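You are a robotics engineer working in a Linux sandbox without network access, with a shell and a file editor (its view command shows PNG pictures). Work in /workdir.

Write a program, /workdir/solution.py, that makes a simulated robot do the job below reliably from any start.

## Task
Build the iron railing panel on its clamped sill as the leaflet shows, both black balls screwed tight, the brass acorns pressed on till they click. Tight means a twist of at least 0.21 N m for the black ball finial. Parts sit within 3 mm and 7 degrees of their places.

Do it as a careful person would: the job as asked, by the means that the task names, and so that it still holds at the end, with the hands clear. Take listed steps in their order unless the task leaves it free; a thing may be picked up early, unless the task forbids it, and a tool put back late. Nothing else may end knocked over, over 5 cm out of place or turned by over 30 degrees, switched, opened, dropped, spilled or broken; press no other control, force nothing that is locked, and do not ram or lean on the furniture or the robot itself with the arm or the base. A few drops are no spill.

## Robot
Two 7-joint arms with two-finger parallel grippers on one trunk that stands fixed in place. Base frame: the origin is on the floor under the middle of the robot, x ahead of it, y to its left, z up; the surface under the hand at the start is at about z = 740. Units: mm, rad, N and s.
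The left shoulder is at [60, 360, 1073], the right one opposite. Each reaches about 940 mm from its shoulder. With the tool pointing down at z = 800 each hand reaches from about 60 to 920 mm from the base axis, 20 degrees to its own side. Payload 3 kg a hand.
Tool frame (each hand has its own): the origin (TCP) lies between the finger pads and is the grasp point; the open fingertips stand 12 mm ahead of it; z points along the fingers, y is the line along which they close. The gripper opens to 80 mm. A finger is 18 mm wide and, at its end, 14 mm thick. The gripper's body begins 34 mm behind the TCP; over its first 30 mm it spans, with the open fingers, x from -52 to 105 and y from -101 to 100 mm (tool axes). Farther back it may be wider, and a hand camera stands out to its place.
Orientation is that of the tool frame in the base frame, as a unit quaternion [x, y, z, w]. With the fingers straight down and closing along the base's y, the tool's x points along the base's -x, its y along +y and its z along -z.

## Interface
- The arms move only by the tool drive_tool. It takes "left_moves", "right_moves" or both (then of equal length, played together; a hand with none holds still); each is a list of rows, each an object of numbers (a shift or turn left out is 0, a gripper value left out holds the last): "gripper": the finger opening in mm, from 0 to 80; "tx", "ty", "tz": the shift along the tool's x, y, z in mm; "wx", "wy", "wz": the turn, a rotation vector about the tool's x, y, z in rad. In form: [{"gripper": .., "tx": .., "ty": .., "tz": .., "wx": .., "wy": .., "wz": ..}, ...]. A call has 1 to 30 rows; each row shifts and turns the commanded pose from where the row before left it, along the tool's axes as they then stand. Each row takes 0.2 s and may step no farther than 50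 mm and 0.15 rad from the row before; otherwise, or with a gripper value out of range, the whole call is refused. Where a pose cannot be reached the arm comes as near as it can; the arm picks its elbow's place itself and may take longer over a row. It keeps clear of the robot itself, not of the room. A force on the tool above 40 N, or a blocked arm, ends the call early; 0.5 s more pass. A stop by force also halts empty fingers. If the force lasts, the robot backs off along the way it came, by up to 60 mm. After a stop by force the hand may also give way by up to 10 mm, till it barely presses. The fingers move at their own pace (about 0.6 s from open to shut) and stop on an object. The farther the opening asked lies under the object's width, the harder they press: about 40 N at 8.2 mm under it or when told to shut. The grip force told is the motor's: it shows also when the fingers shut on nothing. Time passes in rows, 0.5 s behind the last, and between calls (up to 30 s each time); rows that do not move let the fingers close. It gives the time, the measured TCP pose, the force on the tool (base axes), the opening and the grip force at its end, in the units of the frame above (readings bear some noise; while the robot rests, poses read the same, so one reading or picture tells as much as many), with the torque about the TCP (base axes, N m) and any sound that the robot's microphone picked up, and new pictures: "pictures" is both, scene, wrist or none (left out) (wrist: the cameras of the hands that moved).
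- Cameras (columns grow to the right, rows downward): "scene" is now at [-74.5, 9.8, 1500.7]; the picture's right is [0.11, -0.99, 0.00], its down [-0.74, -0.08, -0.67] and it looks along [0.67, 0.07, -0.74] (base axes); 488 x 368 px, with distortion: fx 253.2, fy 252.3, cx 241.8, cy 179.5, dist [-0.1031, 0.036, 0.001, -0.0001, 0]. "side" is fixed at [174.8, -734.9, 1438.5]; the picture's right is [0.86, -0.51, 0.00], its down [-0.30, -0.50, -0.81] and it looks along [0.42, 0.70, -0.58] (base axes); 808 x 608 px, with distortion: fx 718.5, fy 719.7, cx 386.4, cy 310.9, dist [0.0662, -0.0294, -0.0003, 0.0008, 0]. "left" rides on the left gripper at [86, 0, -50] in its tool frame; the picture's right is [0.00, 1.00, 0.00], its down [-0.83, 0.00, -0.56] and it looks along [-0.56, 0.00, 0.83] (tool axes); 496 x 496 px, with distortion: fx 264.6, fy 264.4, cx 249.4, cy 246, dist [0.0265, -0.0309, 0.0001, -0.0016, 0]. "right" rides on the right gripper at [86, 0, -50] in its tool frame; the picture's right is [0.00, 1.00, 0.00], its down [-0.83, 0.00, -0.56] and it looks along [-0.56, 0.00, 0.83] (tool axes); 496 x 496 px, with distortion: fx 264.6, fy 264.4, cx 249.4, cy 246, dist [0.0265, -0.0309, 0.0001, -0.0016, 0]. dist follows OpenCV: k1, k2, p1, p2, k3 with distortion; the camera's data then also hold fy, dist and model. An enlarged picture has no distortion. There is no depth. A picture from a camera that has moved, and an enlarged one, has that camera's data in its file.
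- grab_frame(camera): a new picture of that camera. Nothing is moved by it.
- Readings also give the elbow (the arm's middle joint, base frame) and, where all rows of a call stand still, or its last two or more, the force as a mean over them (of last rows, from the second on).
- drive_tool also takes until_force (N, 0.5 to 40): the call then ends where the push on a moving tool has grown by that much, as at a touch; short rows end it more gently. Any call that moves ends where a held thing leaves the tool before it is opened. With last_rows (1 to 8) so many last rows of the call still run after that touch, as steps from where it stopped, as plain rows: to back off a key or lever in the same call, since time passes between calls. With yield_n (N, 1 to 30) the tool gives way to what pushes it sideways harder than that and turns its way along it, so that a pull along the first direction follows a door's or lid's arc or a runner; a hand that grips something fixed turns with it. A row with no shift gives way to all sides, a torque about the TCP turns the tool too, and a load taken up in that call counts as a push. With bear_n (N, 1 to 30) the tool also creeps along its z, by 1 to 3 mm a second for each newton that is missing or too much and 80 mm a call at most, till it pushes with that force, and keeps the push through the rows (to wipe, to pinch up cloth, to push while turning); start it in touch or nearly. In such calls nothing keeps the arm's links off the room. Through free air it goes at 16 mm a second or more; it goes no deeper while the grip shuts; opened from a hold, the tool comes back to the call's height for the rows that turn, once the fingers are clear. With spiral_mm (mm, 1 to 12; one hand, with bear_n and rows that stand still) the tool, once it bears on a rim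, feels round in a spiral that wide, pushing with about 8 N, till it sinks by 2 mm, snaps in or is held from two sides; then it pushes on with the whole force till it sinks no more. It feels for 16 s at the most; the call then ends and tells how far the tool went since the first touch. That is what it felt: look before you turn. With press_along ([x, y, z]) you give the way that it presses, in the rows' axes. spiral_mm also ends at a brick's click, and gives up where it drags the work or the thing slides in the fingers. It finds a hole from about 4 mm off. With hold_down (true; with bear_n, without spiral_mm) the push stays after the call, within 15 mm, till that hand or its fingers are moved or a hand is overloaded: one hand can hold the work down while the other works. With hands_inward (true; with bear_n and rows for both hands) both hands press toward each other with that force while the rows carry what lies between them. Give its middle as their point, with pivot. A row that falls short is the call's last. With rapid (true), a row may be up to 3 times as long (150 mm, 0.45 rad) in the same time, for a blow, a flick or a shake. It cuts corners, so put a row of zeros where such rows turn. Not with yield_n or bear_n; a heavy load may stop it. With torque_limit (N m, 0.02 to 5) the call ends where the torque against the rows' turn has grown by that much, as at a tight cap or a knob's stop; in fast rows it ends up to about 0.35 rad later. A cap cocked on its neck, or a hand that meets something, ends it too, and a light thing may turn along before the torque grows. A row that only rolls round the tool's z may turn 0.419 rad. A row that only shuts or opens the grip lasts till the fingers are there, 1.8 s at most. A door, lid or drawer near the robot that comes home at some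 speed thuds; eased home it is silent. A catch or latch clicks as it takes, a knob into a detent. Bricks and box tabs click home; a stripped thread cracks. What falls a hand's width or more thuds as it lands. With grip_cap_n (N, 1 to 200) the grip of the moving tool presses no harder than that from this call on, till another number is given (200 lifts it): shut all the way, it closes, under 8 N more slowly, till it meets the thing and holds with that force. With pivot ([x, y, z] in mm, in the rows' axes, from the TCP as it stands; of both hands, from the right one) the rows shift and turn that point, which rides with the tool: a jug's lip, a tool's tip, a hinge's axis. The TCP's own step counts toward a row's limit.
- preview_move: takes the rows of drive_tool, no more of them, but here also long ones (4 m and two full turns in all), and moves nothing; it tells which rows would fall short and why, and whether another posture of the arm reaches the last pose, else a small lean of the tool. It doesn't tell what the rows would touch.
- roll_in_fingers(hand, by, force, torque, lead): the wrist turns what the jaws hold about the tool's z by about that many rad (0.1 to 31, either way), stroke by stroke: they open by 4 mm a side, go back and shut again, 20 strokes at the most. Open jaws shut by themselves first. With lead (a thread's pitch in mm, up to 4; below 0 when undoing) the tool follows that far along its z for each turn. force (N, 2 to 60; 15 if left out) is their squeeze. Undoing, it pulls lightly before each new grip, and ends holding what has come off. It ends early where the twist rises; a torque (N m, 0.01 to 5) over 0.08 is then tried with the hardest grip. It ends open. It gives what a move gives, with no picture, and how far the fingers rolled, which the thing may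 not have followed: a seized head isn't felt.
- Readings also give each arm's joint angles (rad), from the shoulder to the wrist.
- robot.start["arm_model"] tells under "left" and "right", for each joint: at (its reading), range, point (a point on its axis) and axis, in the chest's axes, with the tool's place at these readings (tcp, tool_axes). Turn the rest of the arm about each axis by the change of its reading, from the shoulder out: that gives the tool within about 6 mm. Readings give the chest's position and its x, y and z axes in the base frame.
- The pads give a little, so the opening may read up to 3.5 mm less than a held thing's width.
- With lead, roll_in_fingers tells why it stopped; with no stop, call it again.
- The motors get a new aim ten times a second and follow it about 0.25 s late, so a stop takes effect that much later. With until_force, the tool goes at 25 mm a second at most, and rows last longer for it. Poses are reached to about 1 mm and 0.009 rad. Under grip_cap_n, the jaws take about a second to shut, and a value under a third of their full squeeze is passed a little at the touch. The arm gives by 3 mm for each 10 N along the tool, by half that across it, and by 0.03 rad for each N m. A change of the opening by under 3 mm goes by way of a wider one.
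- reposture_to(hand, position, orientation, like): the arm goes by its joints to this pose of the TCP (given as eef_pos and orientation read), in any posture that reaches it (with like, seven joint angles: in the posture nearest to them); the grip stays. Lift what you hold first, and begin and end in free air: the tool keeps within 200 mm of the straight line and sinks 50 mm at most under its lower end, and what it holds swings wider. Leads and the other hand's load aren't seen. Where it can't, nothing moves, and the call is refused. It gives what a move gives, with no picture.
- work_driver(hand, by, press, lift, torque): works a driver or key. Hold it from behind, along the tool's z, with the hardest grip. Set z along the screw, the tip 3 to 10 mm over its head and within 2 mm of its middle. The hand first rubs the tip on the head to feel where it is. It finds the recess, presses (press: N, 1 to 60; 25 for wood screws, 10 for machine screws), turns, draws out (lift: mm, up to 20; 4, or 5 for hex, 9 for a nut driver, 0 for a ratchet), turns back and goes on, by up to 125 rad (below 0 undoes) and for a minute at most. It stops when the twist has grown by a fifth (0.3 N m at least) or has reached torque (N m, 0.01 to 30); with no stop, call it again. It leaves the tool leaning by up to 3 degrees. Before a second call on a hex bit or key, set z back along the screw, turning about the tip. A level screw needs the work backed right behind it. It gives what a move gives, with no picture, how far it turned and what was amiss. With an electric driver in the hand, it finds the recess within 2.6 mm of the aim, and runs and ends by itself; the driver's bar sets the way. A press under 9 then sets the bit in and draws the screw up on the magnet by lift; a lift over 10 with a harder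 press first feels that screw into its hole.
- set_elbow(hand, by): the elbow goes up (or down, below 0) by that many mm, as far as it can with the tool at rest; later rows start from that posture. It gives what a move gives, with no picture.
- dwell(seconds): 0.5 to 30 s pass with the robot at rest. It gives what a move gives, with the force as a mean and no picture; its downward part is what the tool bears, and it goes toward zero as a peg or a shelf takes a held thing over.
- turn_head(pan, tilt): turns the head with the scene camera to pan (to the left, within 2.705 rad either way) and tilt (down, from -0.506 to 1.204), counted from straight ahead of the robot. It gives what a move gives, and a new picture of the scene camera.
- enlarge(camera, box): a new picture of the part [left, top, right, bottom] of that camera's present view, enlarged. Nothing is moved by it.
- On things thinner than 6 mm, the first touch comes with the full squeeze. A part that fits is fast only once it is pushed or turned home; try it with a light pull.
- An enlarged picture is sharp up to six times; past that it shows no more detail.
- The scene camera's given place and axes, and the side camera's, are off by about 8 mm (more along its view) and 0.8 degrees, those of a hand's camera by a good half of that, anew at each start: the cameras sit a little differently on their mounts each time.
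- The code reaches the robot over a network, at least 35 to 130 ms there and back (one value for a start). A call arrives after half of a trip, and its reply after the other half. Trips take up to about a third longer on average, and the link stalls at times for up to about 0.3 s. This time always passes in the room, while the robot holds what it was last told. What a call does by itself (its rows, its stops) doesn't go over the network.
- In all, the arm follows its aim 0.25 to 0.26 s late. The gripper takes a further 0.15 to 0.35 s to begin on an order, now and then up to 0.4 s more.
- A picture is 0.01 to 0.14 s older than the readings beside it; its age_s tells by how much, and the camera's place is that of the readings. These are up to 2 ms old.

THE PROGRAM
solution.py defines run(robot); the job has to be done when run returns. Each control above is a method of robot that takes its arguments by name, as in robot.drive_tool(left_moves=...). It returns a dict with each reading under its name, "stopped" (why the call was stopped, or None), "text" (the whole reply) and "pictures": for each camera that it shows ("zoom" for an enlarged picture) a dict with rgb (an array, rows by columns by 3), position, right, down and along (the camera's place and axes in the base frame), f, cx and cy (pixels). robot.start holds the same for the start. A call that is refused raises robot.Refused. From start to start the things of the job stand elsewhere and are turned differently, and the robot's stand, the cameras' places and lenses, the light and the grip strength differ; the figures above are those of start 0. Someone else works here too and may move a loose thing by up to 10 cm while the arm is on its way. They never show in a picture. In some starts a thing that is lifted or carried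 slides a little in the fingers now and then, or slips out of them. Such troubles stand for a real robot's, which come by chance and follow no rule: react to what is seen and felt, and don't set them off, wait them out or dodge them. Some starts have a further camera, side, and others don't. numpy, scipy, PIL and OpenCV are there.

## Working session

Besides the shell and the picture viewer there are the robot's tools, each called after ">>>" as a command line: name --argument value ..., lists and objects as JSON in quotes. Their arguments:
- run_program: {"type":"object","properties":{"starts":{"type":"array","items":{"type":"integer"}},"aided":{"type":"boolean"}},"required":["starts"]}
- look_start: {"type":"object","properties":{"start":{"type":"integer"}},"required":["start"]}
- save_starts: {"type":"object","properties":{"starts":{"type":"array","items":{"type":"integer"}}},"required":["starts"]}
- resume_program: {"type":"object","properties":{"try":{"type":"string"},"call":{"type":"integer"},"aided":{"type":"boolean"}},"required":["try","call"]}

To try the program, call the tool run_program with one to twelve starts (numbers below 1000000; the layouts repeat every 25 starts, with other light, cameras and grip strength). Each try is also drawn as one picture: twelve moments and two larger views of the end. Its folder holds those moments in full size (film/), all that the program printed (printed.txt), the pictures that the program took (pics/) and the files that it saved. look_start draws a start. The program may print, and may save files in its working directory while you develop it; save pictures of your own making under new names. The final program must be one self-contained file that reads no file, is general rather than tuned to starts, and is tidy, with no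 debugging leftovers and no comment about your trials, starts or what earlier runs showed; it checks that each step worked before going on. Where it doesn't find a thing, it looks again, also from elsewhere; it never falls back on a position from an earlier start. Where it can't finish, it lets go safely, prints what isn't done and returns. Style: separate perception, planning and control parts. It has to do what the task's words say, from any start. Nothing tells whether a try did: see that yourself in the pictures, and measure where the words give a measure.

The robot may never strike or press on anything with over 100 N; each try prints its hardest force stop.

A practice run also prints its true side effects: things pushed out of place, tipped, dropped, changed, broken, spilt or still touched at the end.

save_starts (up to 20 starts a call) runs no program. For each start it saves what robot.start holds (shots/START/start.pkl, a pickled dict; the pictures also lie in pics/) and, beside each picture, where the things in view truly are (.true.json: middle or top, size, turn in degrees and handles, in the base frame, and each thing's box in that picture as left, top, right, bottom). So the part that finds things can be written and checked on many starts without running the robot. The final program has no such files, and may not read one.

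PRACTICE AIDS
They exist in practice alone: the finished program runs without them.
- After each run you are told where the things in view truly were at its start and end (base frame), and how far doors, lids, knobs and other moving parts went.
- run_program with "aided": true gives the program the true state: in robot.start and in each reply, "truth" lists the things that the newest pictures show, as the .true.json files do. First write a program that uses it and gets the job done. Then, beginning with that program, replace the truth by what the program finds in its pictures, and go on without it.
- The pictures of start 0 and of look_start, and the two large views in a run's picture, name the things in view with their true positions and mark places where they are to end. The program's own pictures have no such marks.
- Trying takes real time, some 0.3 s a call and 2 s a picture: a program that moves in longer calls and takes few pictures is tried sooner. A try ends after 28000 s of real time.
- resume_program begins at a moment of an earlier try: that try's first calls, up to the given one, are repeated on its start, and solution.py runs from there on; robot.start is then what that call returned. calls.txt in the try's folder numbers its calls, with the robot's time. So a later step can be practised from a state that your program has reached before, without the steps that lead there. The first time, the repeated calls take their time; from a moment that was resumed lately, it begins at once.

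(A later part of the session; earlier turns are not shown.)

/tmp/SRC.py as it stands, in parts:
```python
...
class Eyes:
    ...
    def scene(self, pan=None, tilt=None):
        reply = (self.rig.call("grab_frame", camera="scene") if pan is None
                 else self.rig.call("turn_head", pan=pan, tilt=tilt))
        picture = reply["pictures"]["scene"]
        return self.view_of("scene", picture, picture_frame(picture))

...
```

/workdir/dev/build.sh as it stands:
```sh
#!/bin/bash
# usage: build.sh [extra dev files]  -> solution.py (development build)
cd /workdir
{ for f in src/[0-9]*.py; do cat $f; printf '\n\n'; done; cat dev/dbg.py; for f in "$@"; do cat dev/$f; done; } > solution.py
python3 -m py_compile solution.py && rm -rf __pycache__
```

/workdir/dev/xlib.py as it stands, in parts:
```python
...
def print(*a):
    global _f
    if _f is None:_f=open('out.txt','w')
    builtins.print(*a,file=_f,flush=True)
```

```bash
cd /workdir; cat src/36_bench.py src/70_setup.py
```

```text
# ======================================================================
# Perception: what lies where on the bench
# ======================================================================

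class Bench:
    """The bench, placed by the sill, with the things known on it."""

    def __init__(self, sill):
        self.sill = Thing(SILL, sill, "fixed")
        self.things = [self.sill]
        self.mistakes = []

    @property
    def frame(self):
        return self.sill.frame

    @property
    def level(self):
        return self.frame[2, 3]

    def point(self, x, y, z=0.0):
        return apply(self.frame, (x, y, z))

    def local(self, points):
        return apply(inverse(self.frame), points)

    def inside(self, points):
        """How far points lie within the table's edges."""
        x, y = np.moveaxis(self.local(points)[..., :2], -1, 0)
        return np.minimum(np.minimum(x - BENCH_TOP[0], BENCH_TOP[1] - x), np.minimum(y - BENCH_TOP[2], BENCH_TOP[3] - y))

    def present(self, skip=()):
        return [t for t in self.things if t.state not in ("missing", "held") and t not in skip]

    def of(self, shape, state):
        return [t for t in self.things if t.shape is shape and t.state == state]

    def table_boxes(self):
        return Boxes.spanning([(*BENCH_TOP, -60, 0)]).placed(self.frame)

    def room_boxes(self):
        return Boxes.joined([Boxes.spanning(FENCES).placed(self.frame), Boxes.spanning([ROBOT_PLATE, HEAD_POLE])])

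    def thing_boxes(self, skip=()):
        return Boxes.joined(t.boxes() for t in self.present(skip))

    def obstacles(self, skip=()):
        return Boxes.joined([self.table_boxes(), self.room_boxes(), self.thing_boxes(skip)])

    def ground(self, point, shape):
        """The point under this one that a thing of this shape would rest on."""
        tops = Boxes.joined(t.boxes() for t in self.things if t.shape in (RACK, BLOCK) and shape in KIT + UPRIGHTS)
        drop = ray_hits(np.r_[point[:2], self.level + 100], -EZ[None], tops)[0]
        return np.r_[point[:2], self.level + max(0.0, 100 - drop) + (6.0 if shape is RAIL else 0.0)]

    def sight(self, view, colour, point, reach, skip=(), on_table=False):
        """The view with all masked that hides a thing at `point` or could be mistaken for it."""
        others = self.present(skip)
        alike = [t for t in others if t.shape.colour == colour or (colour == "walnut" and t.shape.colour == "iron")]
        solid, dark = view.robot
        front = view.distances(Boxes.joined([solid] + [t.boxes() for t in others if t not in alike and t is not self.sill]))
        grid = np.stack(np.meshgrid(np.linspace(0, view.width - 1, 40), np.linspace(0, view.height - 1, 40)), axis=-1)
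        rays = view.rays(grid)
        sink = np.maximum(-rays[:, 2], 1e-3)

        def spread(values):
            return sample(values.reshape(40, 40).astype(np.float32), np.stack(np.meshgrid(
                np.linspace(0, 39, view.width), np.linspace(0, 39, view.height)), axis=-1))

        limit = np.maximum(view.eye[2] - point[2], 0) / sink if view.eye[2] > point[2] + 30 else np.full(len(rays), 1e4)
        blocked = front < spread(np.minimum(limit, np.linalg.norm(point - view.eye) + reach / 2))
        if colour == "iron":
            blocked |= view.distances(dark) < 1e5
        if on_table:
            blocked |= spread(self.inside(view.eye + rays * ((view.eye[2] - self.level) / sink)[:, None])) < 3
        canvas = np.zeros(blocked.shape, np.uint8)
        for thing in alike:
            view.paint(canvas, thing.shape.pieces + thing.shape.rough, thing.frame)
        grow = 2 * int(np.clip(0.9 * view.scale(point), 1, 3)) + 1
        screens = Boxes.joined(t.boxes() for t in others if t.shape in (SILL, RACK, BLOCK, RAIL))
        return Sight(view, view.valid & ~blocked & (cv2.dilate(canvas, np.ones((grow, grow), np.uint8)) == 0), screens)

    def sights_of(self, thing, views):
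        return [self.sight(view, thing.shape.colour, thing.middle, thing.shape.reach, [thing])
                for view in views if view.shows(thing.points).mean() > 0.1]

    def candidates(self, shape, views, centre, half, rests, headings=None):
        """For each way of resting the best (score, pose) of the shape within `half` mm of `centre`."""
        pixel = 2.5 if shape is RAIL else float(np.clip(shape.reach / 32, 1.0, 4.0))
        ground = self.ground(centre, shape)
        spot = ground + EZ * apply(rests[0], shape.middle)[2]
        near = [view for view in views if view.shows(spot, -0.5 * half * view.scale(spot)) and view.eye[2] > spot[2] + 60]
        tall = shape is LEAFLET
        flats = [self.sight(view.flattened(spot, half + shape.reach * (1.5 if tall else 1), pixel), shape.colour, spot,
                            shape.reach, on_table=not tall) for view in near]
        flats = sorted(flats, key=lambda flat: -flat.open.sum() * (flat.view.eye[2] - spot[2]) ** 2
                       / np.linalg.norm(flat.view.eye - spot) ** 3)[:3]
        if sum((flat.evidence(shape.colour) > 0).sum() for flat in flats) * pixel ** 2 < 100:
            return []
        found = []
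        for rest in rests:
            period = shape.period if abs(rest[2, 2]) > 0.99 else 2 * np.pi
            turns = np.arange(0, period + 1e-6, np.clip(3.5 * pixel / shape.reach, 0.03, 0.4))
            poses = [pose(ground, rotation(EZ * heading)) @ rest
                     for heading in (turns if headings is None else headings)]
            found.append(match_templates(shape, poses, flats, pixel, half))
        return sorted(found, key=lambda entry: -entry[0])

    def refine(self, thing, views, shift=4.0, turn=0.15, free=False):
        """A fit of the thing's pose; unless it is let `free`, one that stands stays upright and the rail keeps its roll."""
        if thing.shape is RAIL and not free:
            freedom = without_spin(freedom_of(shift, turn), RAIL, thing.frame)
        elif thing.frame[2, 2] > 0.99999 and not free:
            freedom = freedom_of((shift, shift, 0), (0, 0, 0 if thing.shape in (BAR, POST, ACORN) else turn))
        elif thing.shape is ACORN:
            freedom = without_spin(freedom_of(shift, turn), ACORN, thing.frame)
        else:
            freedom = freedom_of(shift, turn)
        return fit_outline(thing.shape, thing.frame, self.sights_of(thing, views), freedom, shift)

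    def find_fixture(self, shape, views, centre, half, swing):
        """The fit of a fixed thing within `half` mm of a point and `swing` rad of the sill's heading."""
        headings = heading_of(self.frame) + np.arange(-swing, swing + 0.01, 0.05)
        for _ in range(2):
            found = self.candidates(shape, views, centre, half, shape.rests, headings)
            if not found:
                return Fit(pose(centre), 0.0, 0.0)
            centre, half = found[0][1][:3, 3], half / 3
        return self.refine(Thing(shape, found[0][1]), views, shape.reach / 15 + 2, 0.02 + swing / 5)

    def polish(self, thing, views):
        """The best fit from the thing's pose and from poses rolled, raised or lowered from it."""
        best = self.refine(thing, views, free=thing.shape is RAIL)
        if thing.shape in (RAIL, SCROLL) and best.match < 0.9:
            long_axis = thing.frame[:3, 1 if thing.shape is RAIL else 2]
            sights = self.sights_of(thing, views)
            for roll, rise in ((0, 6), (0, -4), (0.45, 3), (-0.45, 3), (0.9, 5), (-0.9, 5), (1.57, 6)):
                start = shifted(turned_about(thing.frame, thing.middle, roll * long_axis), EZ * rise)
                fit = fit_outline(thing.shape, start, sights, freedom_of(4.0, 0.15), 4.0)
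                if fit.match > best.match + 0.01 and fit.seen > 0.6 * best.seen:
                    best = fit
        if thing.shape is RAIL:
            level = pose(best.frame[:3, 3], axes_from(np.cross(np.cross(best.frame[:3, 1], EZ), best.frame[:3, 1]),
                                                      best.frame[:3, 1]))
            fit = fit_outline(RAIL, level, self.sights_of(thing, views),
                              without_spin(freedom_of(4.0, 0.05), RAIL, level), 4.0)
            best = fit if fit.match > best.match - 0.08 else best
        return Fit(self.rested(thing.shape, best.frame), best.seen, best.match)

    def rested(self, shape, frame):
        """The pose laid flat where it nearly is so on the table or the battens, and never sunk into the table."""
        middle, heights = apply(frame, shape.middle), apply(frame, shape.points)[:, 2]
        axis = frame[:3, np.abs(frame[2, :3]).argmax()]
        flat = turned_about(frame, middle, np.cross(axis * np.sign(axis[2]), EZ))
        for base in (self.level, self.level + BATTEN.points[:, 2].max()):
            flat = shifted(flat, EZ * (base - apply(flat, shape.points)[:, 2].min()))
            if np.abs(apply(flat, shape.points)[:, 2] - heights).max() < 2.2:
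                return flat
        return shifted(frame, EZ * max(0.0, self.level - heights.min()))

    def stains(self, colour, views, skip=()):
        """The spots of this colour on the table that no known thing explains, the largest first."""
        pixel = 3.0
        centre = self.point(np.mean(BENCH_TOP[:2]), 0, 12)
        flats = [self.sight(view.flattened(centre, (380, 630), pixel), colour, centre, 3000, skip, True) for view in views]
        share = sum(flat.evidence(colour) for flat in flats) / np.maximum(sum(flat.open.astype(int) for flat in flats), 1)
        solid = cv2.morphologyEx((share > 0.05).astype(np.uint8), cv2.MORPH_OPEN, np.ones((2, 2), np.uint8))
        heat = cv2.GaussianBlur(solid.astype(np.float32), (0, 0), 14 / pixel)
        spots = []
        while heat.max() > 0.1 and len(spots) < 30:
            row, column = np.unravel_index(heat.argmax(), heat.shape)
            spots.append(centre + pixel * np.array([column - heat.shape[1] // 2, heat.shape[0] // 2 - row, 0]))
            cv2.circle(heat, (int(column), int(row)), int(45 / pixel), 0.0, -1)
        return spots

    def search(self, shape, views, spot, half, rests):
        """The best fit of the shape lying near the spot; the usual way of resting is favoured."""
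        best, lead = Fit(np.eye(4), 0.0, 0.0), 0.0
        for score, frame in self.candidates(shape, views, spot, half, rests)[:3]:
            if score > 0.05:
                fit = self.refine(Thing(shape, frame), views, 5.0, 0.2, free=shape is RAIL)
                merit = fit.match + (0.12 if frame[2, 2] > 0.99999 else 0.0)
                if fit.seen > 0.12 and merit > lead and self.can_lie(shape, fit.frame):
                    best, lead = fit, merit
        return best

    def can_lie(self, shape, frame):
        """Whether the pose is neither sunk into the bench nor shared with another part."""
        core = Boxes.spanning([(0,) * 6]).placed(pose(apply(frame, shape.middle)))
        parts = Boxes.joined(thing.boxes() for thing in self.present() if thing.state != "fixed")
        return core.gaps(self.obstacles()).min() > -1 and shape.boxes.placed(frame).gaps(parts).min() > -7

    def locate(self, views):
        """Looks for the missing parts in the views."""
        for shape, usual in ((RAIL, True), (BALL, True), (ACORN, True), (SCROLL, True), (POST, True), (BAR, True),
                             (SCROLL, False), (BALL, False), (ACORN, False)):
            wanted, fits = self.of(shape, "missing"), []
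            for spot in self.stains(shape.colour, views) if wanted else ():
                if any(np.linalg.norm(apply(fit.frame, shape.middle) - spot) < shape.reach for fit in fits):
                    continue
                fit = self.search(shape, views, spot, max(25.0, 0.85 * shape.reach), shape.rests[:1 if usual else None])
                middle = apply(fit.frame, shape.middle)
                if fit.good(0.5) and not any(other is shape and np.linalg.norm(place - middle) < 8
                                             for other, place in self.mistakes):
                    fits.append(fit)
                if sum(fit.match > 0.8 for fit in fits) >= len(wanted):
                    break
            for fit in sorted(fits, key=lambda fit: -fit.match):
                log('  found?', shape.name, self.local(apply(fit.frame, shape.middle)), '%.2f %.2f' % (fit.seen, fit.match))
                if wanted and self.can_lie(shape, fit.frame):
                    part = wanted.pop()
                    part.frame, part.state, part.views = fit.frame, "loose", []
                    part.frame = self.polish(part, views).frame
# ======================================================================
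# The job: finding the bench and the parts
# ======================================================================

class Setup:
    """Finds the bench, sets the hand cameras true on the sill's holes, and takes the overview."""

    def __init__(self, mover, eyes, lookout):
        self.mover, self.eyes, self.lookout, self.arms = mover, eyes, lookout, mover.arms

    def clear_view(self):
        for side, arm in self.arms.items():
            rise = 1070 - arm.tool[2, 3]
            if rise > 0:
                arm.check(arm.glide(shifted(arm.aim, EZ * rise)))
        for side in SIDES:
            self.mover.park(side)

    def find_bench(self):
        centre = np.array([550.0, 0.0, self.eyes.level])
        for pan, tilt in ((None, None), (0.0, 0.85), (0.35, 0.85), (-0.35, 0.85)):
            view = self.eyes.scene(pan, tilt)
            score, sill = find_sill(view, centre, (480, 600), np.arange(-1.56, 1.57, 0.06), 4.0)
            if score > 0.45:
                score, sill = find_sill(view, sill[:3, 3], 260, heading_of(sill) + np.arange(-0.08, 0.09, 0.01), 2.0)
                bench = Bench(sill)
                for shape, spot in ((LEAFLET, (290, 0)), (RACK, (0, 350))):
                    fit = bench.find_fixture(shape, [view], bench.point(*spot), 180, 0.6)
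                    log(shape.name, bench.local(fit.frame[:3, 3]), '%.2f %.2f %.2f' % (heading_of(fit.frame), fit.seen, fit.match))
                    if fit.good(0.4, 0.3):
                        bench.things.append(Thing(shape, fit.frame, "fixed"))
                if len(bench.things) == 3:
                    return bench
        raise Trouble("the sill, the leaflet and the rack were not all found")

    def guard_unseen(self, bench):
        """Keeps the arms over what may lie on the table, and off the roughly known tall things."""
        rack, leaflet = bench.of(RACK, "fixed")[0], bench.of(LEAFLET, "fixed")[0]
        self.mover.unseen = Boxes.joined([Boxes.spanning([(*BENCH_TOP, 0, 70)]).placed(bench.frame),
                                          Boxes.spanning([(-70, 70, -80, 80, 0, 190, 10)]).placed(rack.frame),
                                          leaflet.boxes().grown(25)])

    def shoot_sill(self, side, sill, stations):
        shots = []
        centre = apply(sill, (0, 0, SILL_HEIGHT))
        outward = 1 if side == "right" else -1
        for heading, lean, distance in stations:
            options = [(abs(turn) + 2 * abs(tip) + farther / 60,
                        [self.eyes.viewpoint(centre, distance + farther, outward * (heading + turn), lean + tip)], None)
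                       for turn in (0, -0.3, -0.6) for tip in (0, -0.2, 0.2) for farther in (0, 40, 80)]
            plan = self.mover.planner.choose(side, options, self.mover.surroundings(), keep=2)
            if plan is not None and self.mover.try_go(side, plan):
                shots.append(self.eyes.take(side, centre, 175 if distance < 300 else 250))
        return shots

    def calibrate_hand(self, side, bench):
        views = self.shoot_sill(side, bench.frame, [(0, 0.1, 340)])
        if not views:
            raise Trouble(f"the {side} hand cannot look at the sill")
        score, sill = find_sill(views[0], bench.frame[:3, 3], (110, 290),
                                heading_of(bench.frame) + np.arange(-0.06, 0.061, 0.01), 1.2)
        log('sill', side, score, sill[:3, 3], heading_of(sill))
        if score < 0.45:
            raise Trouble(f"the {side} camera does not show the sill")
        for stations in ([(0, 0.7, 210), (1.3, 0.55, 250), (2.3, 0.3, 220)],
                         [(-0.5, 0.4, 260), (0.7, 0.2, 220), (1.8, 0.6, 280)]):
            views += self.shoot_sill(side, sill, stations)
            result = calibrate([(view, shifted(view.told, -self.eyes.offset(side))) for view in views], sill)
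            log('calibration', side, result and (result[0][:3, 3], turn_vector(result[0][:3, :3]) * 1000, result[1][:3, 3], heading_of(result[1]) * 1000, result[2]))
            if result is not None and result[2] < 0.3:
                self.eyes.mounts[side] = result[0]
                return result[1]
        raise Trouble(f"the {side} camera could not be set true on the sill's holes")

    def place_fixtures(self, bench, views):
        for thing in bench.things[1:]:
            fit = bench.refine(thing, views, 25.0)
            if not fit.good(0.5, 0.02):
                thing.state = "missing"
                fit = max(fit, bench.find_fixture(thing.shape, views, thing.frame[:3, 3], 90, 0.6), key=lambda each: each.match)
                thing.state = "fixed"
            log(thing.shape.name, bench.local(fit.frame[:3, 3]), '%.3f %.2f %.2f' % (heading_of(fit.frame), fit.seen, fit.match))
            if fit.good(0.3, 0.02):
                thing.frame = fit.frame
        for shape, spot in ((BLOCK, (20, -335)), (BATTEN, (-140, -110)), (BATTEN, (-140, 110))):
            fit = bench.find_fixture(shape, views, bench.point(*spot), 50, 0.0)
            log(shape.name, bench.local(fit.frame[:3, 3]), '%.3f %.2f %.2f' % (heading_of(fit.frame), fit.seen, fit.match))
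            if fit.good(0.35):
                bench.things.append(Thing(shape, fit.frame, "fixed"))

    def place_parts(self, bench, views):
        rack = bench.of(RACK, "fixed")[0].frame
        uprights = [Thing(shape, rack @ pose(socket)) for shape, socket in RACK_SOCKETS]
        bench.things += uprights + [Thing(shape, np.eye(4), "missing") for shape in KIT]
        for part in uprights:
            part.frame = bench.refine(part, views, 3.0, 0.02).frame
        self.lookout.take_stock(views)

    def run(self):
        self.clear_view()
        bench = self.mover.bench = self.find_bench()
        self.guard_unseen(bench)
        rough, sills, views = bench.frame, [], []
        for side in ("right", "left"):
            sills.append(self.calibrate_hand(side, bench))
            bench.sill.frame = sills[-1]
            for x, y in sorted(OVERVIEW_SPOTS, key=lambda spot: abs(spot[1])):
                if (y > 0) == (side == "left"):
                    views += self.lookout.overview(bench.point(x, y), [side])
            self.mover.park(side)
        if apart(*sills)[0] > 3:
            raise Trouble("the two hands do not agree on the sill's place")
        bench.sill.frame = between(*sills, 0.5)
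        for thing in bench.things[1:]:
            thing.frame = shifted(thing.frame, bench.frame[:3, 3] - rough[:3, 3])
        self.eyes.level = bench.level
        self.place_fixtures(bench, views)
        self.place_parts(bench, views)
        self.mover.unseen = Boxes.spanning([])
        return bench
```

```bash
cd /workdir; cat runs/015_start4/out.txt | cut -c1-260; cat dev/res.py; tail -30 runs/015_start4/printed.txt | cut -c1-300
```

```text
inspect rail [0, 1, 2] 0.97 0.91 [-158.69   81.75   14.87] (0.6920287254342176, 0.08559109603523667)
transfer rail [-158.69   81.75   14.87] -> seat [  0.    0.  167.8] right width 25 cost 0.46 leans 0.06 0.00
still there rail 3 0.17 0.95 0.5
grip rail right short 0.0 gap 24.9 of 25.0 [1.3 0.6 0.8] lean 0.07
held rail [4, 5] 0.42 0.99 slide [0.3  0.55 0.78] turn [-0.    2.07  2.07]
rail before [-0.1 -0.5 -4.5] [0.   0.01 0.01]
rail short 2.9 [ 0.2 -0.1 -3.3] [0.21 0.04 0.02] [0.38 1.08 2.92]
held rail [6, 7] 0.35 0.97 slide [ 0.5   0.01 -0.18] turn [  0.04 -17.62  -0.47]
rail before [-0.4  0.6 -4.8] [-0.03  0.   -0.02]
rail short 0.0 [-0.2  1.2 -3.2] [-0.01 -0.01  0.03] [-0.53 -0.32  0.02]
seated? rail [8, 9] 0.43 0.98 [-0.22  0.34 -0.19] lean 0.001
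-- call 576 t 948.4 real 111 cpu 5
inspect ball [10, 11] 1.00 0.91 [184.82 224.75  19.  ] (0.11401407098234874, 0.0023373911853255594)
transfer ball [184.82 224.75  19.  ] -> seat [   0.  -150.   171.8] left width 28 cost 1.25 leans 0.00 0.00
still there ball 12 1.00 0.92 0.2
grip ball left short 0.3 gap 28.3 of 28.0 [-1.1 -0.4  2.4] lean 0.00
  unturned 0.96
held ball [13, 14] 0.57 0.96 slide [ 0.15  0.17 -0.27] turn [0. 0. 0.]
ball short 7.9 [-0.1  1.7 -0.8] [0.   0.02 0.04] [0.12 0.03 7.87]
  rolled [0.32 0.23 4.87] None 18.5 [-0.01 -0.01  2.8 ]
  rolled [ 0.62 -0.47 -1.83] None 15.708 [0.   0.02 2.81]
  rolled [ 0.12 -0.17 -0.83] the twist at the wrist rose to the torque asked for 4.102 [-0.    0.   -0.23]
  twists -0.009956133247759177 28.4 [0.03 0.25 0.32]
  back [ 0.05 -0.21 -0.21 -0.3  -0.26]
seated? ball [15, 16] 0.53 0.75 [-0.9   1.37  0.01] lean 0.046
-- call 629 t 1187.3 real 414 cpu 8
inspect ball [17, 18] 1.00 0.89 [-161.32  412.5    19.  ] (0.38261942159842827, 0.0318728294878462)
transfer ball [-161.32  412.5    19.  ] -> seat [  0.  150.  171.8] left width 28 cost 1.32 leans 0.00 0.00
still there ball 19 1.00 0.90 0.2
grip ball left short -0.9 gap 28.1 of 28.0 [0.2 0.3 0.7] lean 0.00
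  unturned 0.98
held ball [20, 21] 0.53 0.98 slide [ 0.59  0.4  -0.04] turn [0. 0. 0.]
ball short 8.0 [ 0.2 -0.6 -0.9] [ 0.01 -0.13  0.01] [0.27 0.15 8.04]
  rolled [0.17 1.35 4.84] None 19.373 [ 0.   -0.01 -2.61]
  rolled [-0.83  0.35 -0.96] None 15.708 [-0.01 -0.01 -2.6 ]
  rolled [-0.03  0.25 -0.86] the twist at the wrist rose to the torque asked for 2.374 [ 0.01 -0.    2.72]
  twists -0.01998535143058689 28.4 [-0.04  0.36]
  back [-0.14 -0.23 -0.21 -0.15]
seated? ball [22, 23] 0.51 0.71 [ 0.84 -1.57  0.01] lean 0.045
-- call 677 t 1401.0 real 625 cpu 11
inspect acorn [24, 25, 26] 1.00 0.74 [ -91.43 -368.14   21.3 ] (0.4225121809370746, 0.0)
transfer acorn [ -91.43 -368.14   21.3 ] -> seat [  0.  -75.  171.8] right width 28 cost 0.47 leans 0.00 0.00
still there acorn 27 1.00 0.79 0.5
grip acorn right short 0.3 gap 27.8 of 28.0 [0.3 0.4 0.1] lean 0.00
  unturned 0.71
held acorn [28, 29] 0.76 0.71 slide [-0.65  0.51 -0.07] turn [0. 0. 0.]
acorn short 0.5 [ 0.7  0.5 -2.7] [-0.01  0.07  0.04] [-0.46  0.56  0.47] ['heard: snap']
  pressed short 0.3 [-1.4  0.  -0.3] ['heard: snap']
seated? acorn [30, 31] 1.00 0.84 [0.1 0.9 0.7] lean 0.021
-- call 721 t 1473.9 real 705 cpu 14
inspect acorn [32, 33, 34] 1.00 0.00 [-131.93 -436.26   21.3 ] (0.0, 0.0)
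  again 0.00 0.00 [-565.02   79.51 -718.84]
  found? acorn [-214.54 -417.97   21.3 ] 1.00 0.69
-- call 741 t 1501.9 real 727 cpu 16
inspect acorn [37, 38] 1.00 0.87 [235.07 373.87  21.3 ] (0.8794700887691475, 0.0)
transfer acorn [235.07 373.87  21.3 ] -> seat [  0.  -75.  171.8] left width 28 cost 0.85 leans 0.00 0.00
still there acorn 39 1.00 0.87 0.1
grip acorn left short -0.3 gap 27.9 of 28.0 [0.6 0.1 0.3] lean 0.00
  unturned 0.65
held acorn [40, 41] 0.78 0.65 slide [ 0.23 -0.16 -0.18] turn [0. 0. 0.]
acorn short 0.8 [ 0.8  0.5 -2.6] [0.01 0.   0.01] [0.12 0.08 0.78] ['heard: snap']
  pressed short 0.6 [-2.8  3.3 16.3] ['heard: snap']
seated? acorn [42, 43] 1.00 0.77 [-0.15 -0.14  0.77] lean 0.006
-- call 777 t 1558.8 real 782 cpu 18
inspect acorn [44, 45, 46] 1.00 0.23 [-215.37 -417.92   21.3 ] (0.8665193482278336, 0.0)
  again 1.00 0.90 [-214.48 -419.73   14.93]
transfer acorn [-214.48 -419.73   14.93] -> seat [  0.   75.  171.8] right width 28 cost 8.25 leans 0.34 1.57
still there acorn 47 1.00 0.92 0.7
grip acorn right short -0.5 gap 27.7 of 28.0 [ 0.  -0.2 -0.6] lean 0.33
  unturned 0.58
held acorn [48, 49] 0.64 0.58 slide [-0.93  0.64  0.59] turn [0. 0. 0.]
acorn short -0.0 [-0.1  0.4  0.2] [-0.07 -0.01 -0.02] [ 0.06 -0.61 -0.03] ['heard: snap']
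  pressed short -0.2 [-0.7 -0.5 -0.4] ['heard: snap']
seated? acorn [50, 51] 1.00 0.83 [-0.07  0.25  0.84] lean 0.004
-- call 828 t 1642.7 real 869 cpu 24
time 868.9503061771393 23.977729288
# usage: res.py RUN START CALL [body-file]  -> solution.py that resumes from that checkpoint
import sys,pickle,base64,subprocess
run,st,call=map(int,sys.argv[1:4])
with open('/workdir/runs/%03d_start%d/states.pkl'%(run,st),'rb') as f:
    while True:
        d=pickle.load(f)
        if d['call']==call: break
body=open('/workdir/dev/'+sys.argv[4]).read() if len(sys.argv)>4 else 'def body(job):\n    job.build()\n'
open('/workdir/dev/_res.py','w').write('BLOB=%r\n'%base64.b64encode(pickle.dumps(d))+body+'''
def run(robot):
    try: body(resumed(robot,BLOB))
    except Exception: log(traceback.format_exc())
    log('time',time.time()-_t0,time.process_time())
''')
subprocess.run(['/workdir/dev/build.sh','_res.py'])
```

```bash
cd /workdir; ls runs/015_start4 runs/014_start4; grep -n "roll_in" runs/015_start4/trace.txt | cut -c1-700; grep -n "roll_in" runs/014_start4/trace.txt | cut -c1-700; ls start0 start0/pics shots | head -40
```

```text
runs/014_start4:
calls.txt
film
film.png
out.txt
pics
printed.txt
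shots.pkl
solution.py
states.pkl
trace.txt

runs/015_start4:
calls.txt
film
film.png
out.txt
pics
printed.txt
shots.pkl
solution.py
states.pkl
trace.txt
82:604 235/77.2 1055.2 roll_in_fingers {'hand': 'left', 'by': 31.0, 'force': 20.0, 'torque': 0.3, 'lead': 1.25} ['fingers rolled: 18.5', 'strokes: 7', [565.0, -229.8, 943.9], [0.3, 0.3, 0.1], 44.6, 0.1]
84:606 308/71.4 1119.5 roll_in_fingers {'hand': 'left', 'by': 31.0, 'force': 20.0, 'torque': 0.3, 'lead': 1.25} ['fingers rolled: 15.708', 'strokes: 6', [565.3, -230.5, 937.2], [0.1, -0.7, -0.1], 44.6, 0.0]
86:608 381/71.5 1165.1 roll_in_fingers {'hand': 'left', 'by': 31.0, 'force': 20.0, 'torque': 0.3, 'lead': 1.25} ['fingers rolled: 4.102', 'strokes: 5', 'stopped: the twist at the wrist rose to the torque asked for', [564.8, -230.2, 938.2], [0.8, -0.3, -0.2], 44.4, 0.1]
133:655 506/52.0 1291.8 roll_in_fingers {'hand': 'left', 'by': 31.0, 'force': 20.0, 'torque': 0.3, 'lead': 1.25} ['fingers rolled: 19.373', 'strokes: 7', [565.1, 71.0, 942.8], [0.8, -0.3, -1.1], 44.5, 0.0]
135:657 569/61.4 1355.3 roll_in_fingers {'hand': 'left', 'by': 31.0, 'force': 20.0, 'torque': 0.3, 'lead': 1.25} ['fingers rolled: 15.708', 'strokes: 6', [564.1, 70.0, 937.0], [-0.1, -0.6, -0.3], 44.5, 0.1]
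137:659 600/30.2 1382.0 roll_in_fingers {'hand': 'left', 'by': 31.0, 'force': 20.0, 'torque': 0.3, 'lead': 1.25} ['fingers rolled: 2.374', 'strokes: 3', 'stopped: the twist at the wrist rose to the torque asked for', [564.9, 69.9, 937.1], [-0.5, 0.1, 0.4], 44.5, 0.0]
72:594 885/63.7 1037.2 roll_in_fingers {'hand': 'left', 'by': 31.0, 'force': 20.0, 'torque': 0.3, 'lead': 1.25} ['fingers rolled: 18.5', 'strokes: 7', [563.9, -231.9, 942.9], [0.6, -0.1, -0.3], 44.4, 0.0]
73:595 963/77.7 1100.3 roll_in_fingers {'hand': 'left', 'by': 31.0, 'force': 20.0, 'torque': 0.3, 'lead': 1.25} ['fingers rolled: 15.708', 'strokes: 6', [563.6, -230.0, 941.4], [-0.3, -0.8, 0.6], 44.4, 0.0]
74:596 1037/73.7 1148.3 roll_in_fingers {'hand': 'left', 'by': 31.0, 'force': 20.0, 'torque': 0.3, 'lead': 1.25} ['fingers rolled: 6.475', 'strokes: 5', 'stopped: the twist at the wrist rose to the torque asked for', [564.5, -229.4, 940.9], [0.1, 0.1, 0.1], 44.6, 0.1]
75:597 1058/21.8 1163.0 roll_in_fingers {'hand': 'left', 'by': 31.0, 'force': 20.0, 'torque': 0.3, 'lead': 1.25} ['fingers rolled: 0.541', 'strokes: 2', 'stopped: the twist at the wrist rose to the torque asked for', [564.6, -229.4, 941.3], [0.0, 0.2, 0.4], 44.6, 0.0]
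115:637 1184/59.0 1285.1 roll_in_fingers {'hand': 'left', 'by': 31.0, 'force': 20.0, 'torque': 0.3, 'lead': 1.25} ['fingers rolled: 19.373', 'strokes: 7', [564.6, 69.6, 942.8], [-0.3, -0.6, -0.1], 44.5, 0.1]
116:638 1242/58.5 1348.1 roll_in_fingers {'hand': 'left', 'by': 31.0, 'force': 20.0, 'torque': 0.3, 'lead': 1.25} ['fingers rolled: 15.708', 'strokes: 6', [565.1, 69.0, 940.2], [0.2, -0.1, -0.1], 44.5, 0.1]
117:639 1280/37.6 1386.2 roll_in_fingers {'hand': 'left', 'by': 31.0, 'force': 20.0, 'torque': 0.3, 'lead': 1.25} ['fingers rolled: 4.276', 'strokes: 4', 'stopped: the twist at the wrist rose to the torque asked for', [565.2, 70.6, 940.7], [0.6, 0.7, -0.2], 44.6, 0.0]
118:640 1316/36.2 1416.0 roll_in_fingers {'hand': 'left', 'by': 31.0, 'force': 20.0, 'torque': 0.3, 'lead': 1.25} ['fingers rolled: 3.77', 'strokes: 4', 'stopped: the twist at the wrist rose to the torque asked for', [564.9, 69.5, 941.1], [0.0, 0.7, -0.8], 44.2, 0.2]
shots:
0
1
10
11
12
13
14
15
16
17
18
19
2
20
21
22
23
24
3
4
5
6
7
8
9

start0:
pics

start0/pics:
000_left.json
000_left.png
000_right.json
000_right.png
000_scene.json
000_scene.png
000_side.json
000_side.png
```

View /workdir/start0/pics/000_side.png

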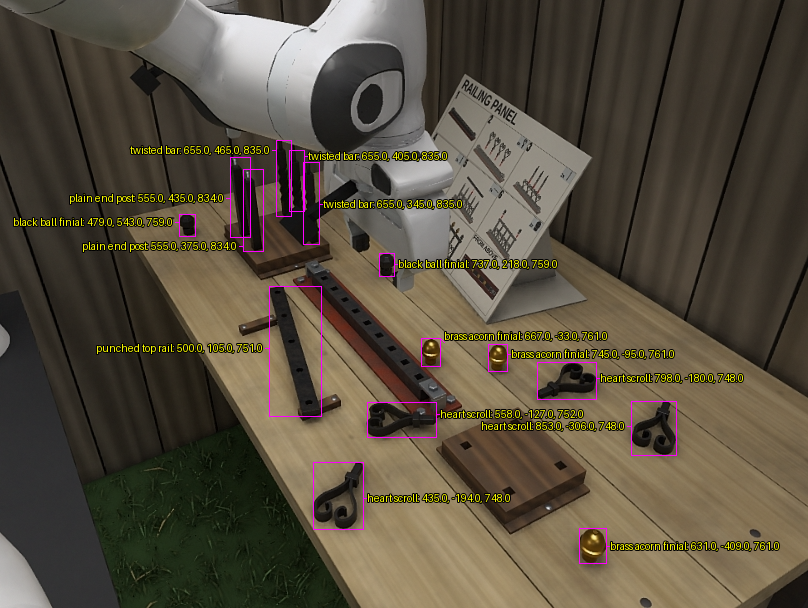

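```bash
cd /workdir; sed -n '596,632p' runs/015_start4/calls.txt | cut -c1-200; python3 - <<'E'
import json,glob
d=json.load(open(sorted(glob.glob('shots/4/pics/*scene.true.json'))[0]))
print(type(d)); 
for t in (d if isinstance(d,list) else d['things'] if 'things' in d else d.items()): 
    if 'post' in str(t) or 'ball' in str(t): print(t)
E
sed -n '79,100p' runs/015_start4/trace.txt | cut -c1-330
```

```text
596 977.6 s dwell
597 977.6 s enlarge
598 980.7 s reposture_to
599 981.8 s dwell
600 981.8 s enlarge
601 982.8 s drive_tool
602 985.6 s reposture_to
603 990.5 s drive_tool
604 1055.2 s roll_in_fingers
605 1056.3 s drive_tool
606 1119.5 s roll_in_fingers
607 1120.4 s drive_tool
608 1165.1 s roll_in_fingers
609 1165.9 s drive_tool
610 1166.7 s drive_tool
611 1167.8 s drive_tool
612 1168.6 s drive_tool
613 1169.4 s drive_tool
614 1170.2 s drive_tool
615 1170.9 s drive_tool
616 1171.8 s drive_tool
617 1172.6 s drive_tool
618 1173.3 s drive_tool
619 1174.1 s drive_tool
620 1175.3 s drive_tool
621 1176.8 s drive_tool
622 1178.0 s drive_tool
623 1179.1 s dwell
624 1179.1 s enlarge
625 1181.8 s reposture_to
626 1184.0 s reposture_to
627 1186.3 s reposture_to
628 1187.3 s dwell
629 1187.4 s enlarge
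630 1190.3 s reposture_to
631 1191.3 s dwell
632 1191.4 s enlarge
<class 'dict'>
{'name': 'plain end post', 'centre': [505.0, 285.0, 834.0], 'size': [16.0, 16.0, 176.0], 'yaw': -90.0, 'tilt': 0, 'foot_top_z': [746.0, 922.0], 'box': [140, 161, 155, 190]}
{'name': 'plain end post', 'centre': [505.0, 225.0, 834.0], 'size': [16.0, 16.0, 176.0], 'yaw': -90.0, 'tilt': 0, 'foot_top_z': [746.0, 922.0], 'box': [157, 160, 170, 188]}
{'name': 'black ball finial', 'centre': [645.0, 51.0, 759.0], 'size': [29.0, 29.0, 38.0], 'yaw': -9.0, 'tilt': 0, 'foot_top_z': [740.0, 778.0], 'box': [209, 156, 215, 165]}
{'name': 'black ball finial', 'centre': [404.0, 333.0, 759.0], 'size': [29.0, 29.0, 38.0], 'yaw': 57.0, 'tilt': 0, 'foot_top_z': [740.0, 778.0], 'box': [133, 207, 142, 216]}
601 149/1.0 982.8 drive_tool {'left_moves': [{'tx': -0.149, 'ty': -0.174, 'tz': 0.266}]} [[564.9, -229.8, 986.8], [0.5, 0.2, -1.8], 28.3, 36.2]
602 152/3.3 985.6 reposture_to {'hand': 'right'} [[330.2, -345.1, 1129.5], [0.3, 0.5, 0.0], 79.8, 0.0]
603 158/6.0 990.5 drive_tool {'left_moves': 26, 'until_force': 4.0} ["stopped in row 22 (left hand): the force on the tool changed by as much as was asked; the commanded pose now lies on the row's line, as far along as the tool got", [564.8, -230.0, 946.9], [-0.1, 1.7, -0.8], 28.3, 35.2]
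604 235/77.2 1055.2 roll_in_fingers {'hand': 'left', 'by': 31.0, 'force': 20.0, 'torque': 0.3, 'lead': 1.25} ['fingers rolled: 18.5', 'strokes: 7', [565.0, -229.8, 943.9], [0.3, 0.3, 0.1], 44.6, 0.1]
605 237/1.5 1056.3 drive_tool {'left_moves': 3} [[565.0, -230.2, 939.3], [0.2, -0.1, 0.0], 44.6, 0.0]
606 308/71.4 1119.5 roll_in_fingers {'hand': 'left', 'by': 31.0, 'force': 20.0, 'torque': 0.3, 'lead': 1.25} ['fingers rolled: 15.708', 'strokes: 6', [565.3, -230.5, 937.2], [0.1, -0.7, -0.1], 44.6, 0.0]
607 310/1.8 1120.4 drive_tool {'left_moves': [{'tx': -0.639, 'ty': 0.41, 'tz': -1.839, 'wx': -0.013, 'wy': -0.001}]} [[564.3, -230.1, 938.5], [0.3, -0.6, 0.9], 44.6, 0.1]
608 381/71.5 1165.1 roll_in_fingers {'hand': 'left', 'by': 31.0, 'force': 20.0, 'torque': 0.3, 'lead': 1.25} ['fingers rolled: 4.102', 'strokes: 5', 'stopped: the twist at the wrist rose to the torque asked for', [564.8, -230.2, 938.2], [0.8, -0.3, -0.2], 44.4, 0.1]
609 382/0.8 1165.9 drive_tool {'left_moves': [{'tx': 0.191, 'ty': -0.076, 'tz': -0.833, 'wx': 0.002, 'wy': -0.004}]} [[564.8, -230.3, 939.0], [0.1, -0.5, 0.5], 44.4, 0.1]
610 383/0.8 1166.7 drive_tool {'left_moves': [{}]} [[564.8, -230.3, 939.0], [0.3, -0.8, 0.7], 44.4, 0.0]
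611 385/1.9 1167.8 drive_tool {'left_moves': [{'gripper': 0.0}]} [[564.9, -230.2, 938.9], [-0.2, -0.4, 0.1], 28.3, 36.2]
612 386/1.4 1168.6 drive_tool {'left_moves': [{}]} [[564.9, -230.2, 938.9], [1.1, 0.0, 0.1], 28.3, 35.5]
613 387/1.3 1169.4 drive_tool {'left_moves': [{'wz': 0.02}]} [[564.8, -230.3, 938.9], [0.7, -0.2, 0.9], 28.3, 36.6]
614 389/1.4 1170.2 drive_tool {'left_moves': [{'wz': 0.02}]} [[564.9, -230.4, 938.9], [-1.0, -0.9, 0.5], 28.4, 36.1]
615 391/1.8 1170.9 drive_tool {'left_moves': [{'wz': -0.02}]} [[565.0, -230.3, 938.9], [-0.1, 0.9, 0.1], 28.3, 35.9]
616 392/1.5 1171.8 drive_tool {'left_moves': [{'wz': -0.02}]} [[564.9, -230.4, 939.0], [1.4, 0.4, 0.3], 28.3, 36.2]
617 394/2.1 1172.6 drive_tool {'left_moves': [{'wz': -0.03}]} [[564.8, -230.6, 939.0], [1.3, 0.4, 0.1], 28.4, 36.1]
618 397/2.5 1173.3 drive_tool {'left_moves': [{'wz': -0.03}]} [[564.7, -230.4, 939.0], [1.9, -2.1, 0.3], 28.3, 36.3]
619 399/2.1 1174.1 drive_tool {'left_moves': [{'wz': -0.03}]} [[564.9, -230.4, 939.0], [1.8, -2.1, 0.8], 28.3, 35.8]
620 401/2.2 1175.3 drive_tool {'left_moves': [{'gripper': 44.4}]} [[564.5, -229.4, 939.2], [0.1, -0.1, 0.9], 43.8, 0.0]
621 402/1.2 1176.8 drive_tool {'left_moves': 5} [[564.1, -230.7, 986.6], [-0.4, 0.7, 0.4], 43.8, 0.0]
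622 403/0.9 1178.0 drive_tool {'left_moves': [{'gripper': 80.0}]} [[564.2, -230.7, 986.5], [-0.2, 0.4, 0.1], 79.8, 0.1]
```

```bash
cd /workdir; cat > dev/x1lib.py <<'E'
import numpy as np
from scipy.spatial.transform import Rotation
f=open('out.txt','w')
def P(*a): print(*a,file=f,flush=True)
class X:
    def __init__(s,robot,side='left'): s.r=robot;s.side=side;s.last=robot.start
    def drive(s,rows,**k):
        s.last=s.r.drive_tool(**{s.side+'_moves':rows},**k);return s.last
    def state(s,tag,look=True):
        r=s.last;R=Rotation.from_quat(r[s.side+'_orientation']).as_matrix()
        out=[tag,'tz %.3f'%(-np.array(r[s.side+'_wrist_torque'])@R[:,2]),'F',r[s.side+'_wrist_force'],'spin %.3f'%np.arctan2(R[1,0],R[0,0]),'z',r[s.side+'_eef_pos'][2],'gap',r[s.side+'_finger_gap'],r.get('stopped')]
        if look:
            t=s.r.grab_frame(camera='scene').get('truth') or []
            out+=[(x['name'][:9],x['centre'],x['yaw'],x['tilt']) for x in t if ('post' in x['name'] or 'ball' in x['name']) and x['centre'][1]<-200 and x['centre'][2]>800]
        P(*out)
E
cat dev/x1lib.py - > solution.py <<'E'
def run(robot):
    x=X(robot)
    x.state('begin')
    x.drive([{'wz':-0.4}]*4);x.drive([{'gripper':0}]);x.state('gripped')
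    for k in range(3):
        x.drive([{'wz':-0.1}]);x.state('back')
    for k in range(40):
        r=x.drive([{'wz':0.1}]*2,torque_limit=0.05);x.state('fwd')
        if r['stopped'] or k==12: break
    if not r['stopped']:
        x.drive([{'gripper':44}]);x.drive([{'wz':-np.pi/8}]*6);x.drive([{'gripper':0}]);x.state('regripped')
        for k in range(14):
            r=x.drive([{'wz':0.1}]*2,torque_limit=0.05);x.state('fwd')
            if r['stopped']: break
    for k in range(25):
        r=x.drive([{'wz':0.02}]);x.state('tight')
        if abs(r['left_wrist_torque'][2])>0.3: break
    for k in range(16):
        r=x.drive([{'wz':-0.02}]);x.state('undo')
E
```

```text
(no output)
```

>>> resume_program --try "015_start4" --call 607 --aided true

```text
start 4: the program ran to its end; ended at 1187 s after 134 calls; force stops 0; side effects: rl ball1 is still touched; picture: runs/016_start4/film.png
truly, at the start (base frame, mm): twisted bar middle [605.0, 315.0, 835.0], turned -90.0 degrees; twisted bar middle [605.0, 255.0, 835.0], turned -90.0 degrees; twisted bar middle [605.0, 195.0, 835.0], turned -90.0 degrees; plain end post middle [505.0, 285.0, 834.0], turned -90.0 degrees; plain end post middle [505.0, 225.0, 834.0], turned -90.0 degrees; heart scroll middle [528.0, -223.0, 767.0], turned 68.0 degrees; heart scroll middle [471.0, -354.0, 748.0], turned -129.0 degrees; heart scroll middle [371.0, -271.0, 748.0], turned -177.0 degrees; heart scroll middle [683.0, -308.0, 748.0], turned 9.0 degrees; punched top rail middle [406.0, 2.0, 755.0], turned -94.0 degrees; black ball finial middle [645.0, 51.0, 759.0], turned -9.0 degrees; black ball finial middle [404.0, 333.0, 759.0], turned 57.0 degrees; brass acorn finial middle [517.0, -28.0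, 761.0], turned -33.0 degrees; brass acorn finial middle [432.0, -517.0, 761.0], turned -34.0 degrees; brass acorn finial middle [473.0, -448.0, 761.0], turned -5.0 degrees; leaflet middle [862.0, -161.0, 873.0], turned -91.0 degrees
truly, at the end (base frame, mm): twisted bar middle [565.0, -5.0, 836.0], turned -90.0 degrees; twisted bar middle [565.0, -80.0, 836.0], turned -90.0 degrees; twisted bar middle [564.0, -155.0, 836.0], turned -90.0 degrees; plain end post middle [565.0, -230.0, 835.0], turned -95.0 degrees; plain end post middle [565.0, 70.0, 835.0], turned -90.0 degrees; heart scroll middle [565.0, 32.0, 793.0], turned -91.0 degrees; heart scroll middle [565.0, -192.0, 793.0], turned -90.0 degrees; heart scroll middle [565.0, -117.0, 793.0], turned -90.0 degrees; heart scroll middle [565.0, -42.0, 793.0], turned 89.0 degrees; punched top rail middle [564.0, -80.0, 908.0], turned -90.0 degrees; black ball finial middle [565.0, -230.0, 931.0], turned -24.0 degrees; black ball finial middle [404.0, 333.0, 759.0], turned 57.0 degrees; brass acorn finial middle [800.0, 294.0, 761.0], turned -25.0 degrees; brass acorn finial middle [432.0, -517.0, 761.0], turned -34.0 degrees; brass acorn finial middle [473.0, -448.0, 761.0], turned -5.0 degrees; leaflet middle [862.0, -161.0, 873.0], turned -91.0 degrees
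```

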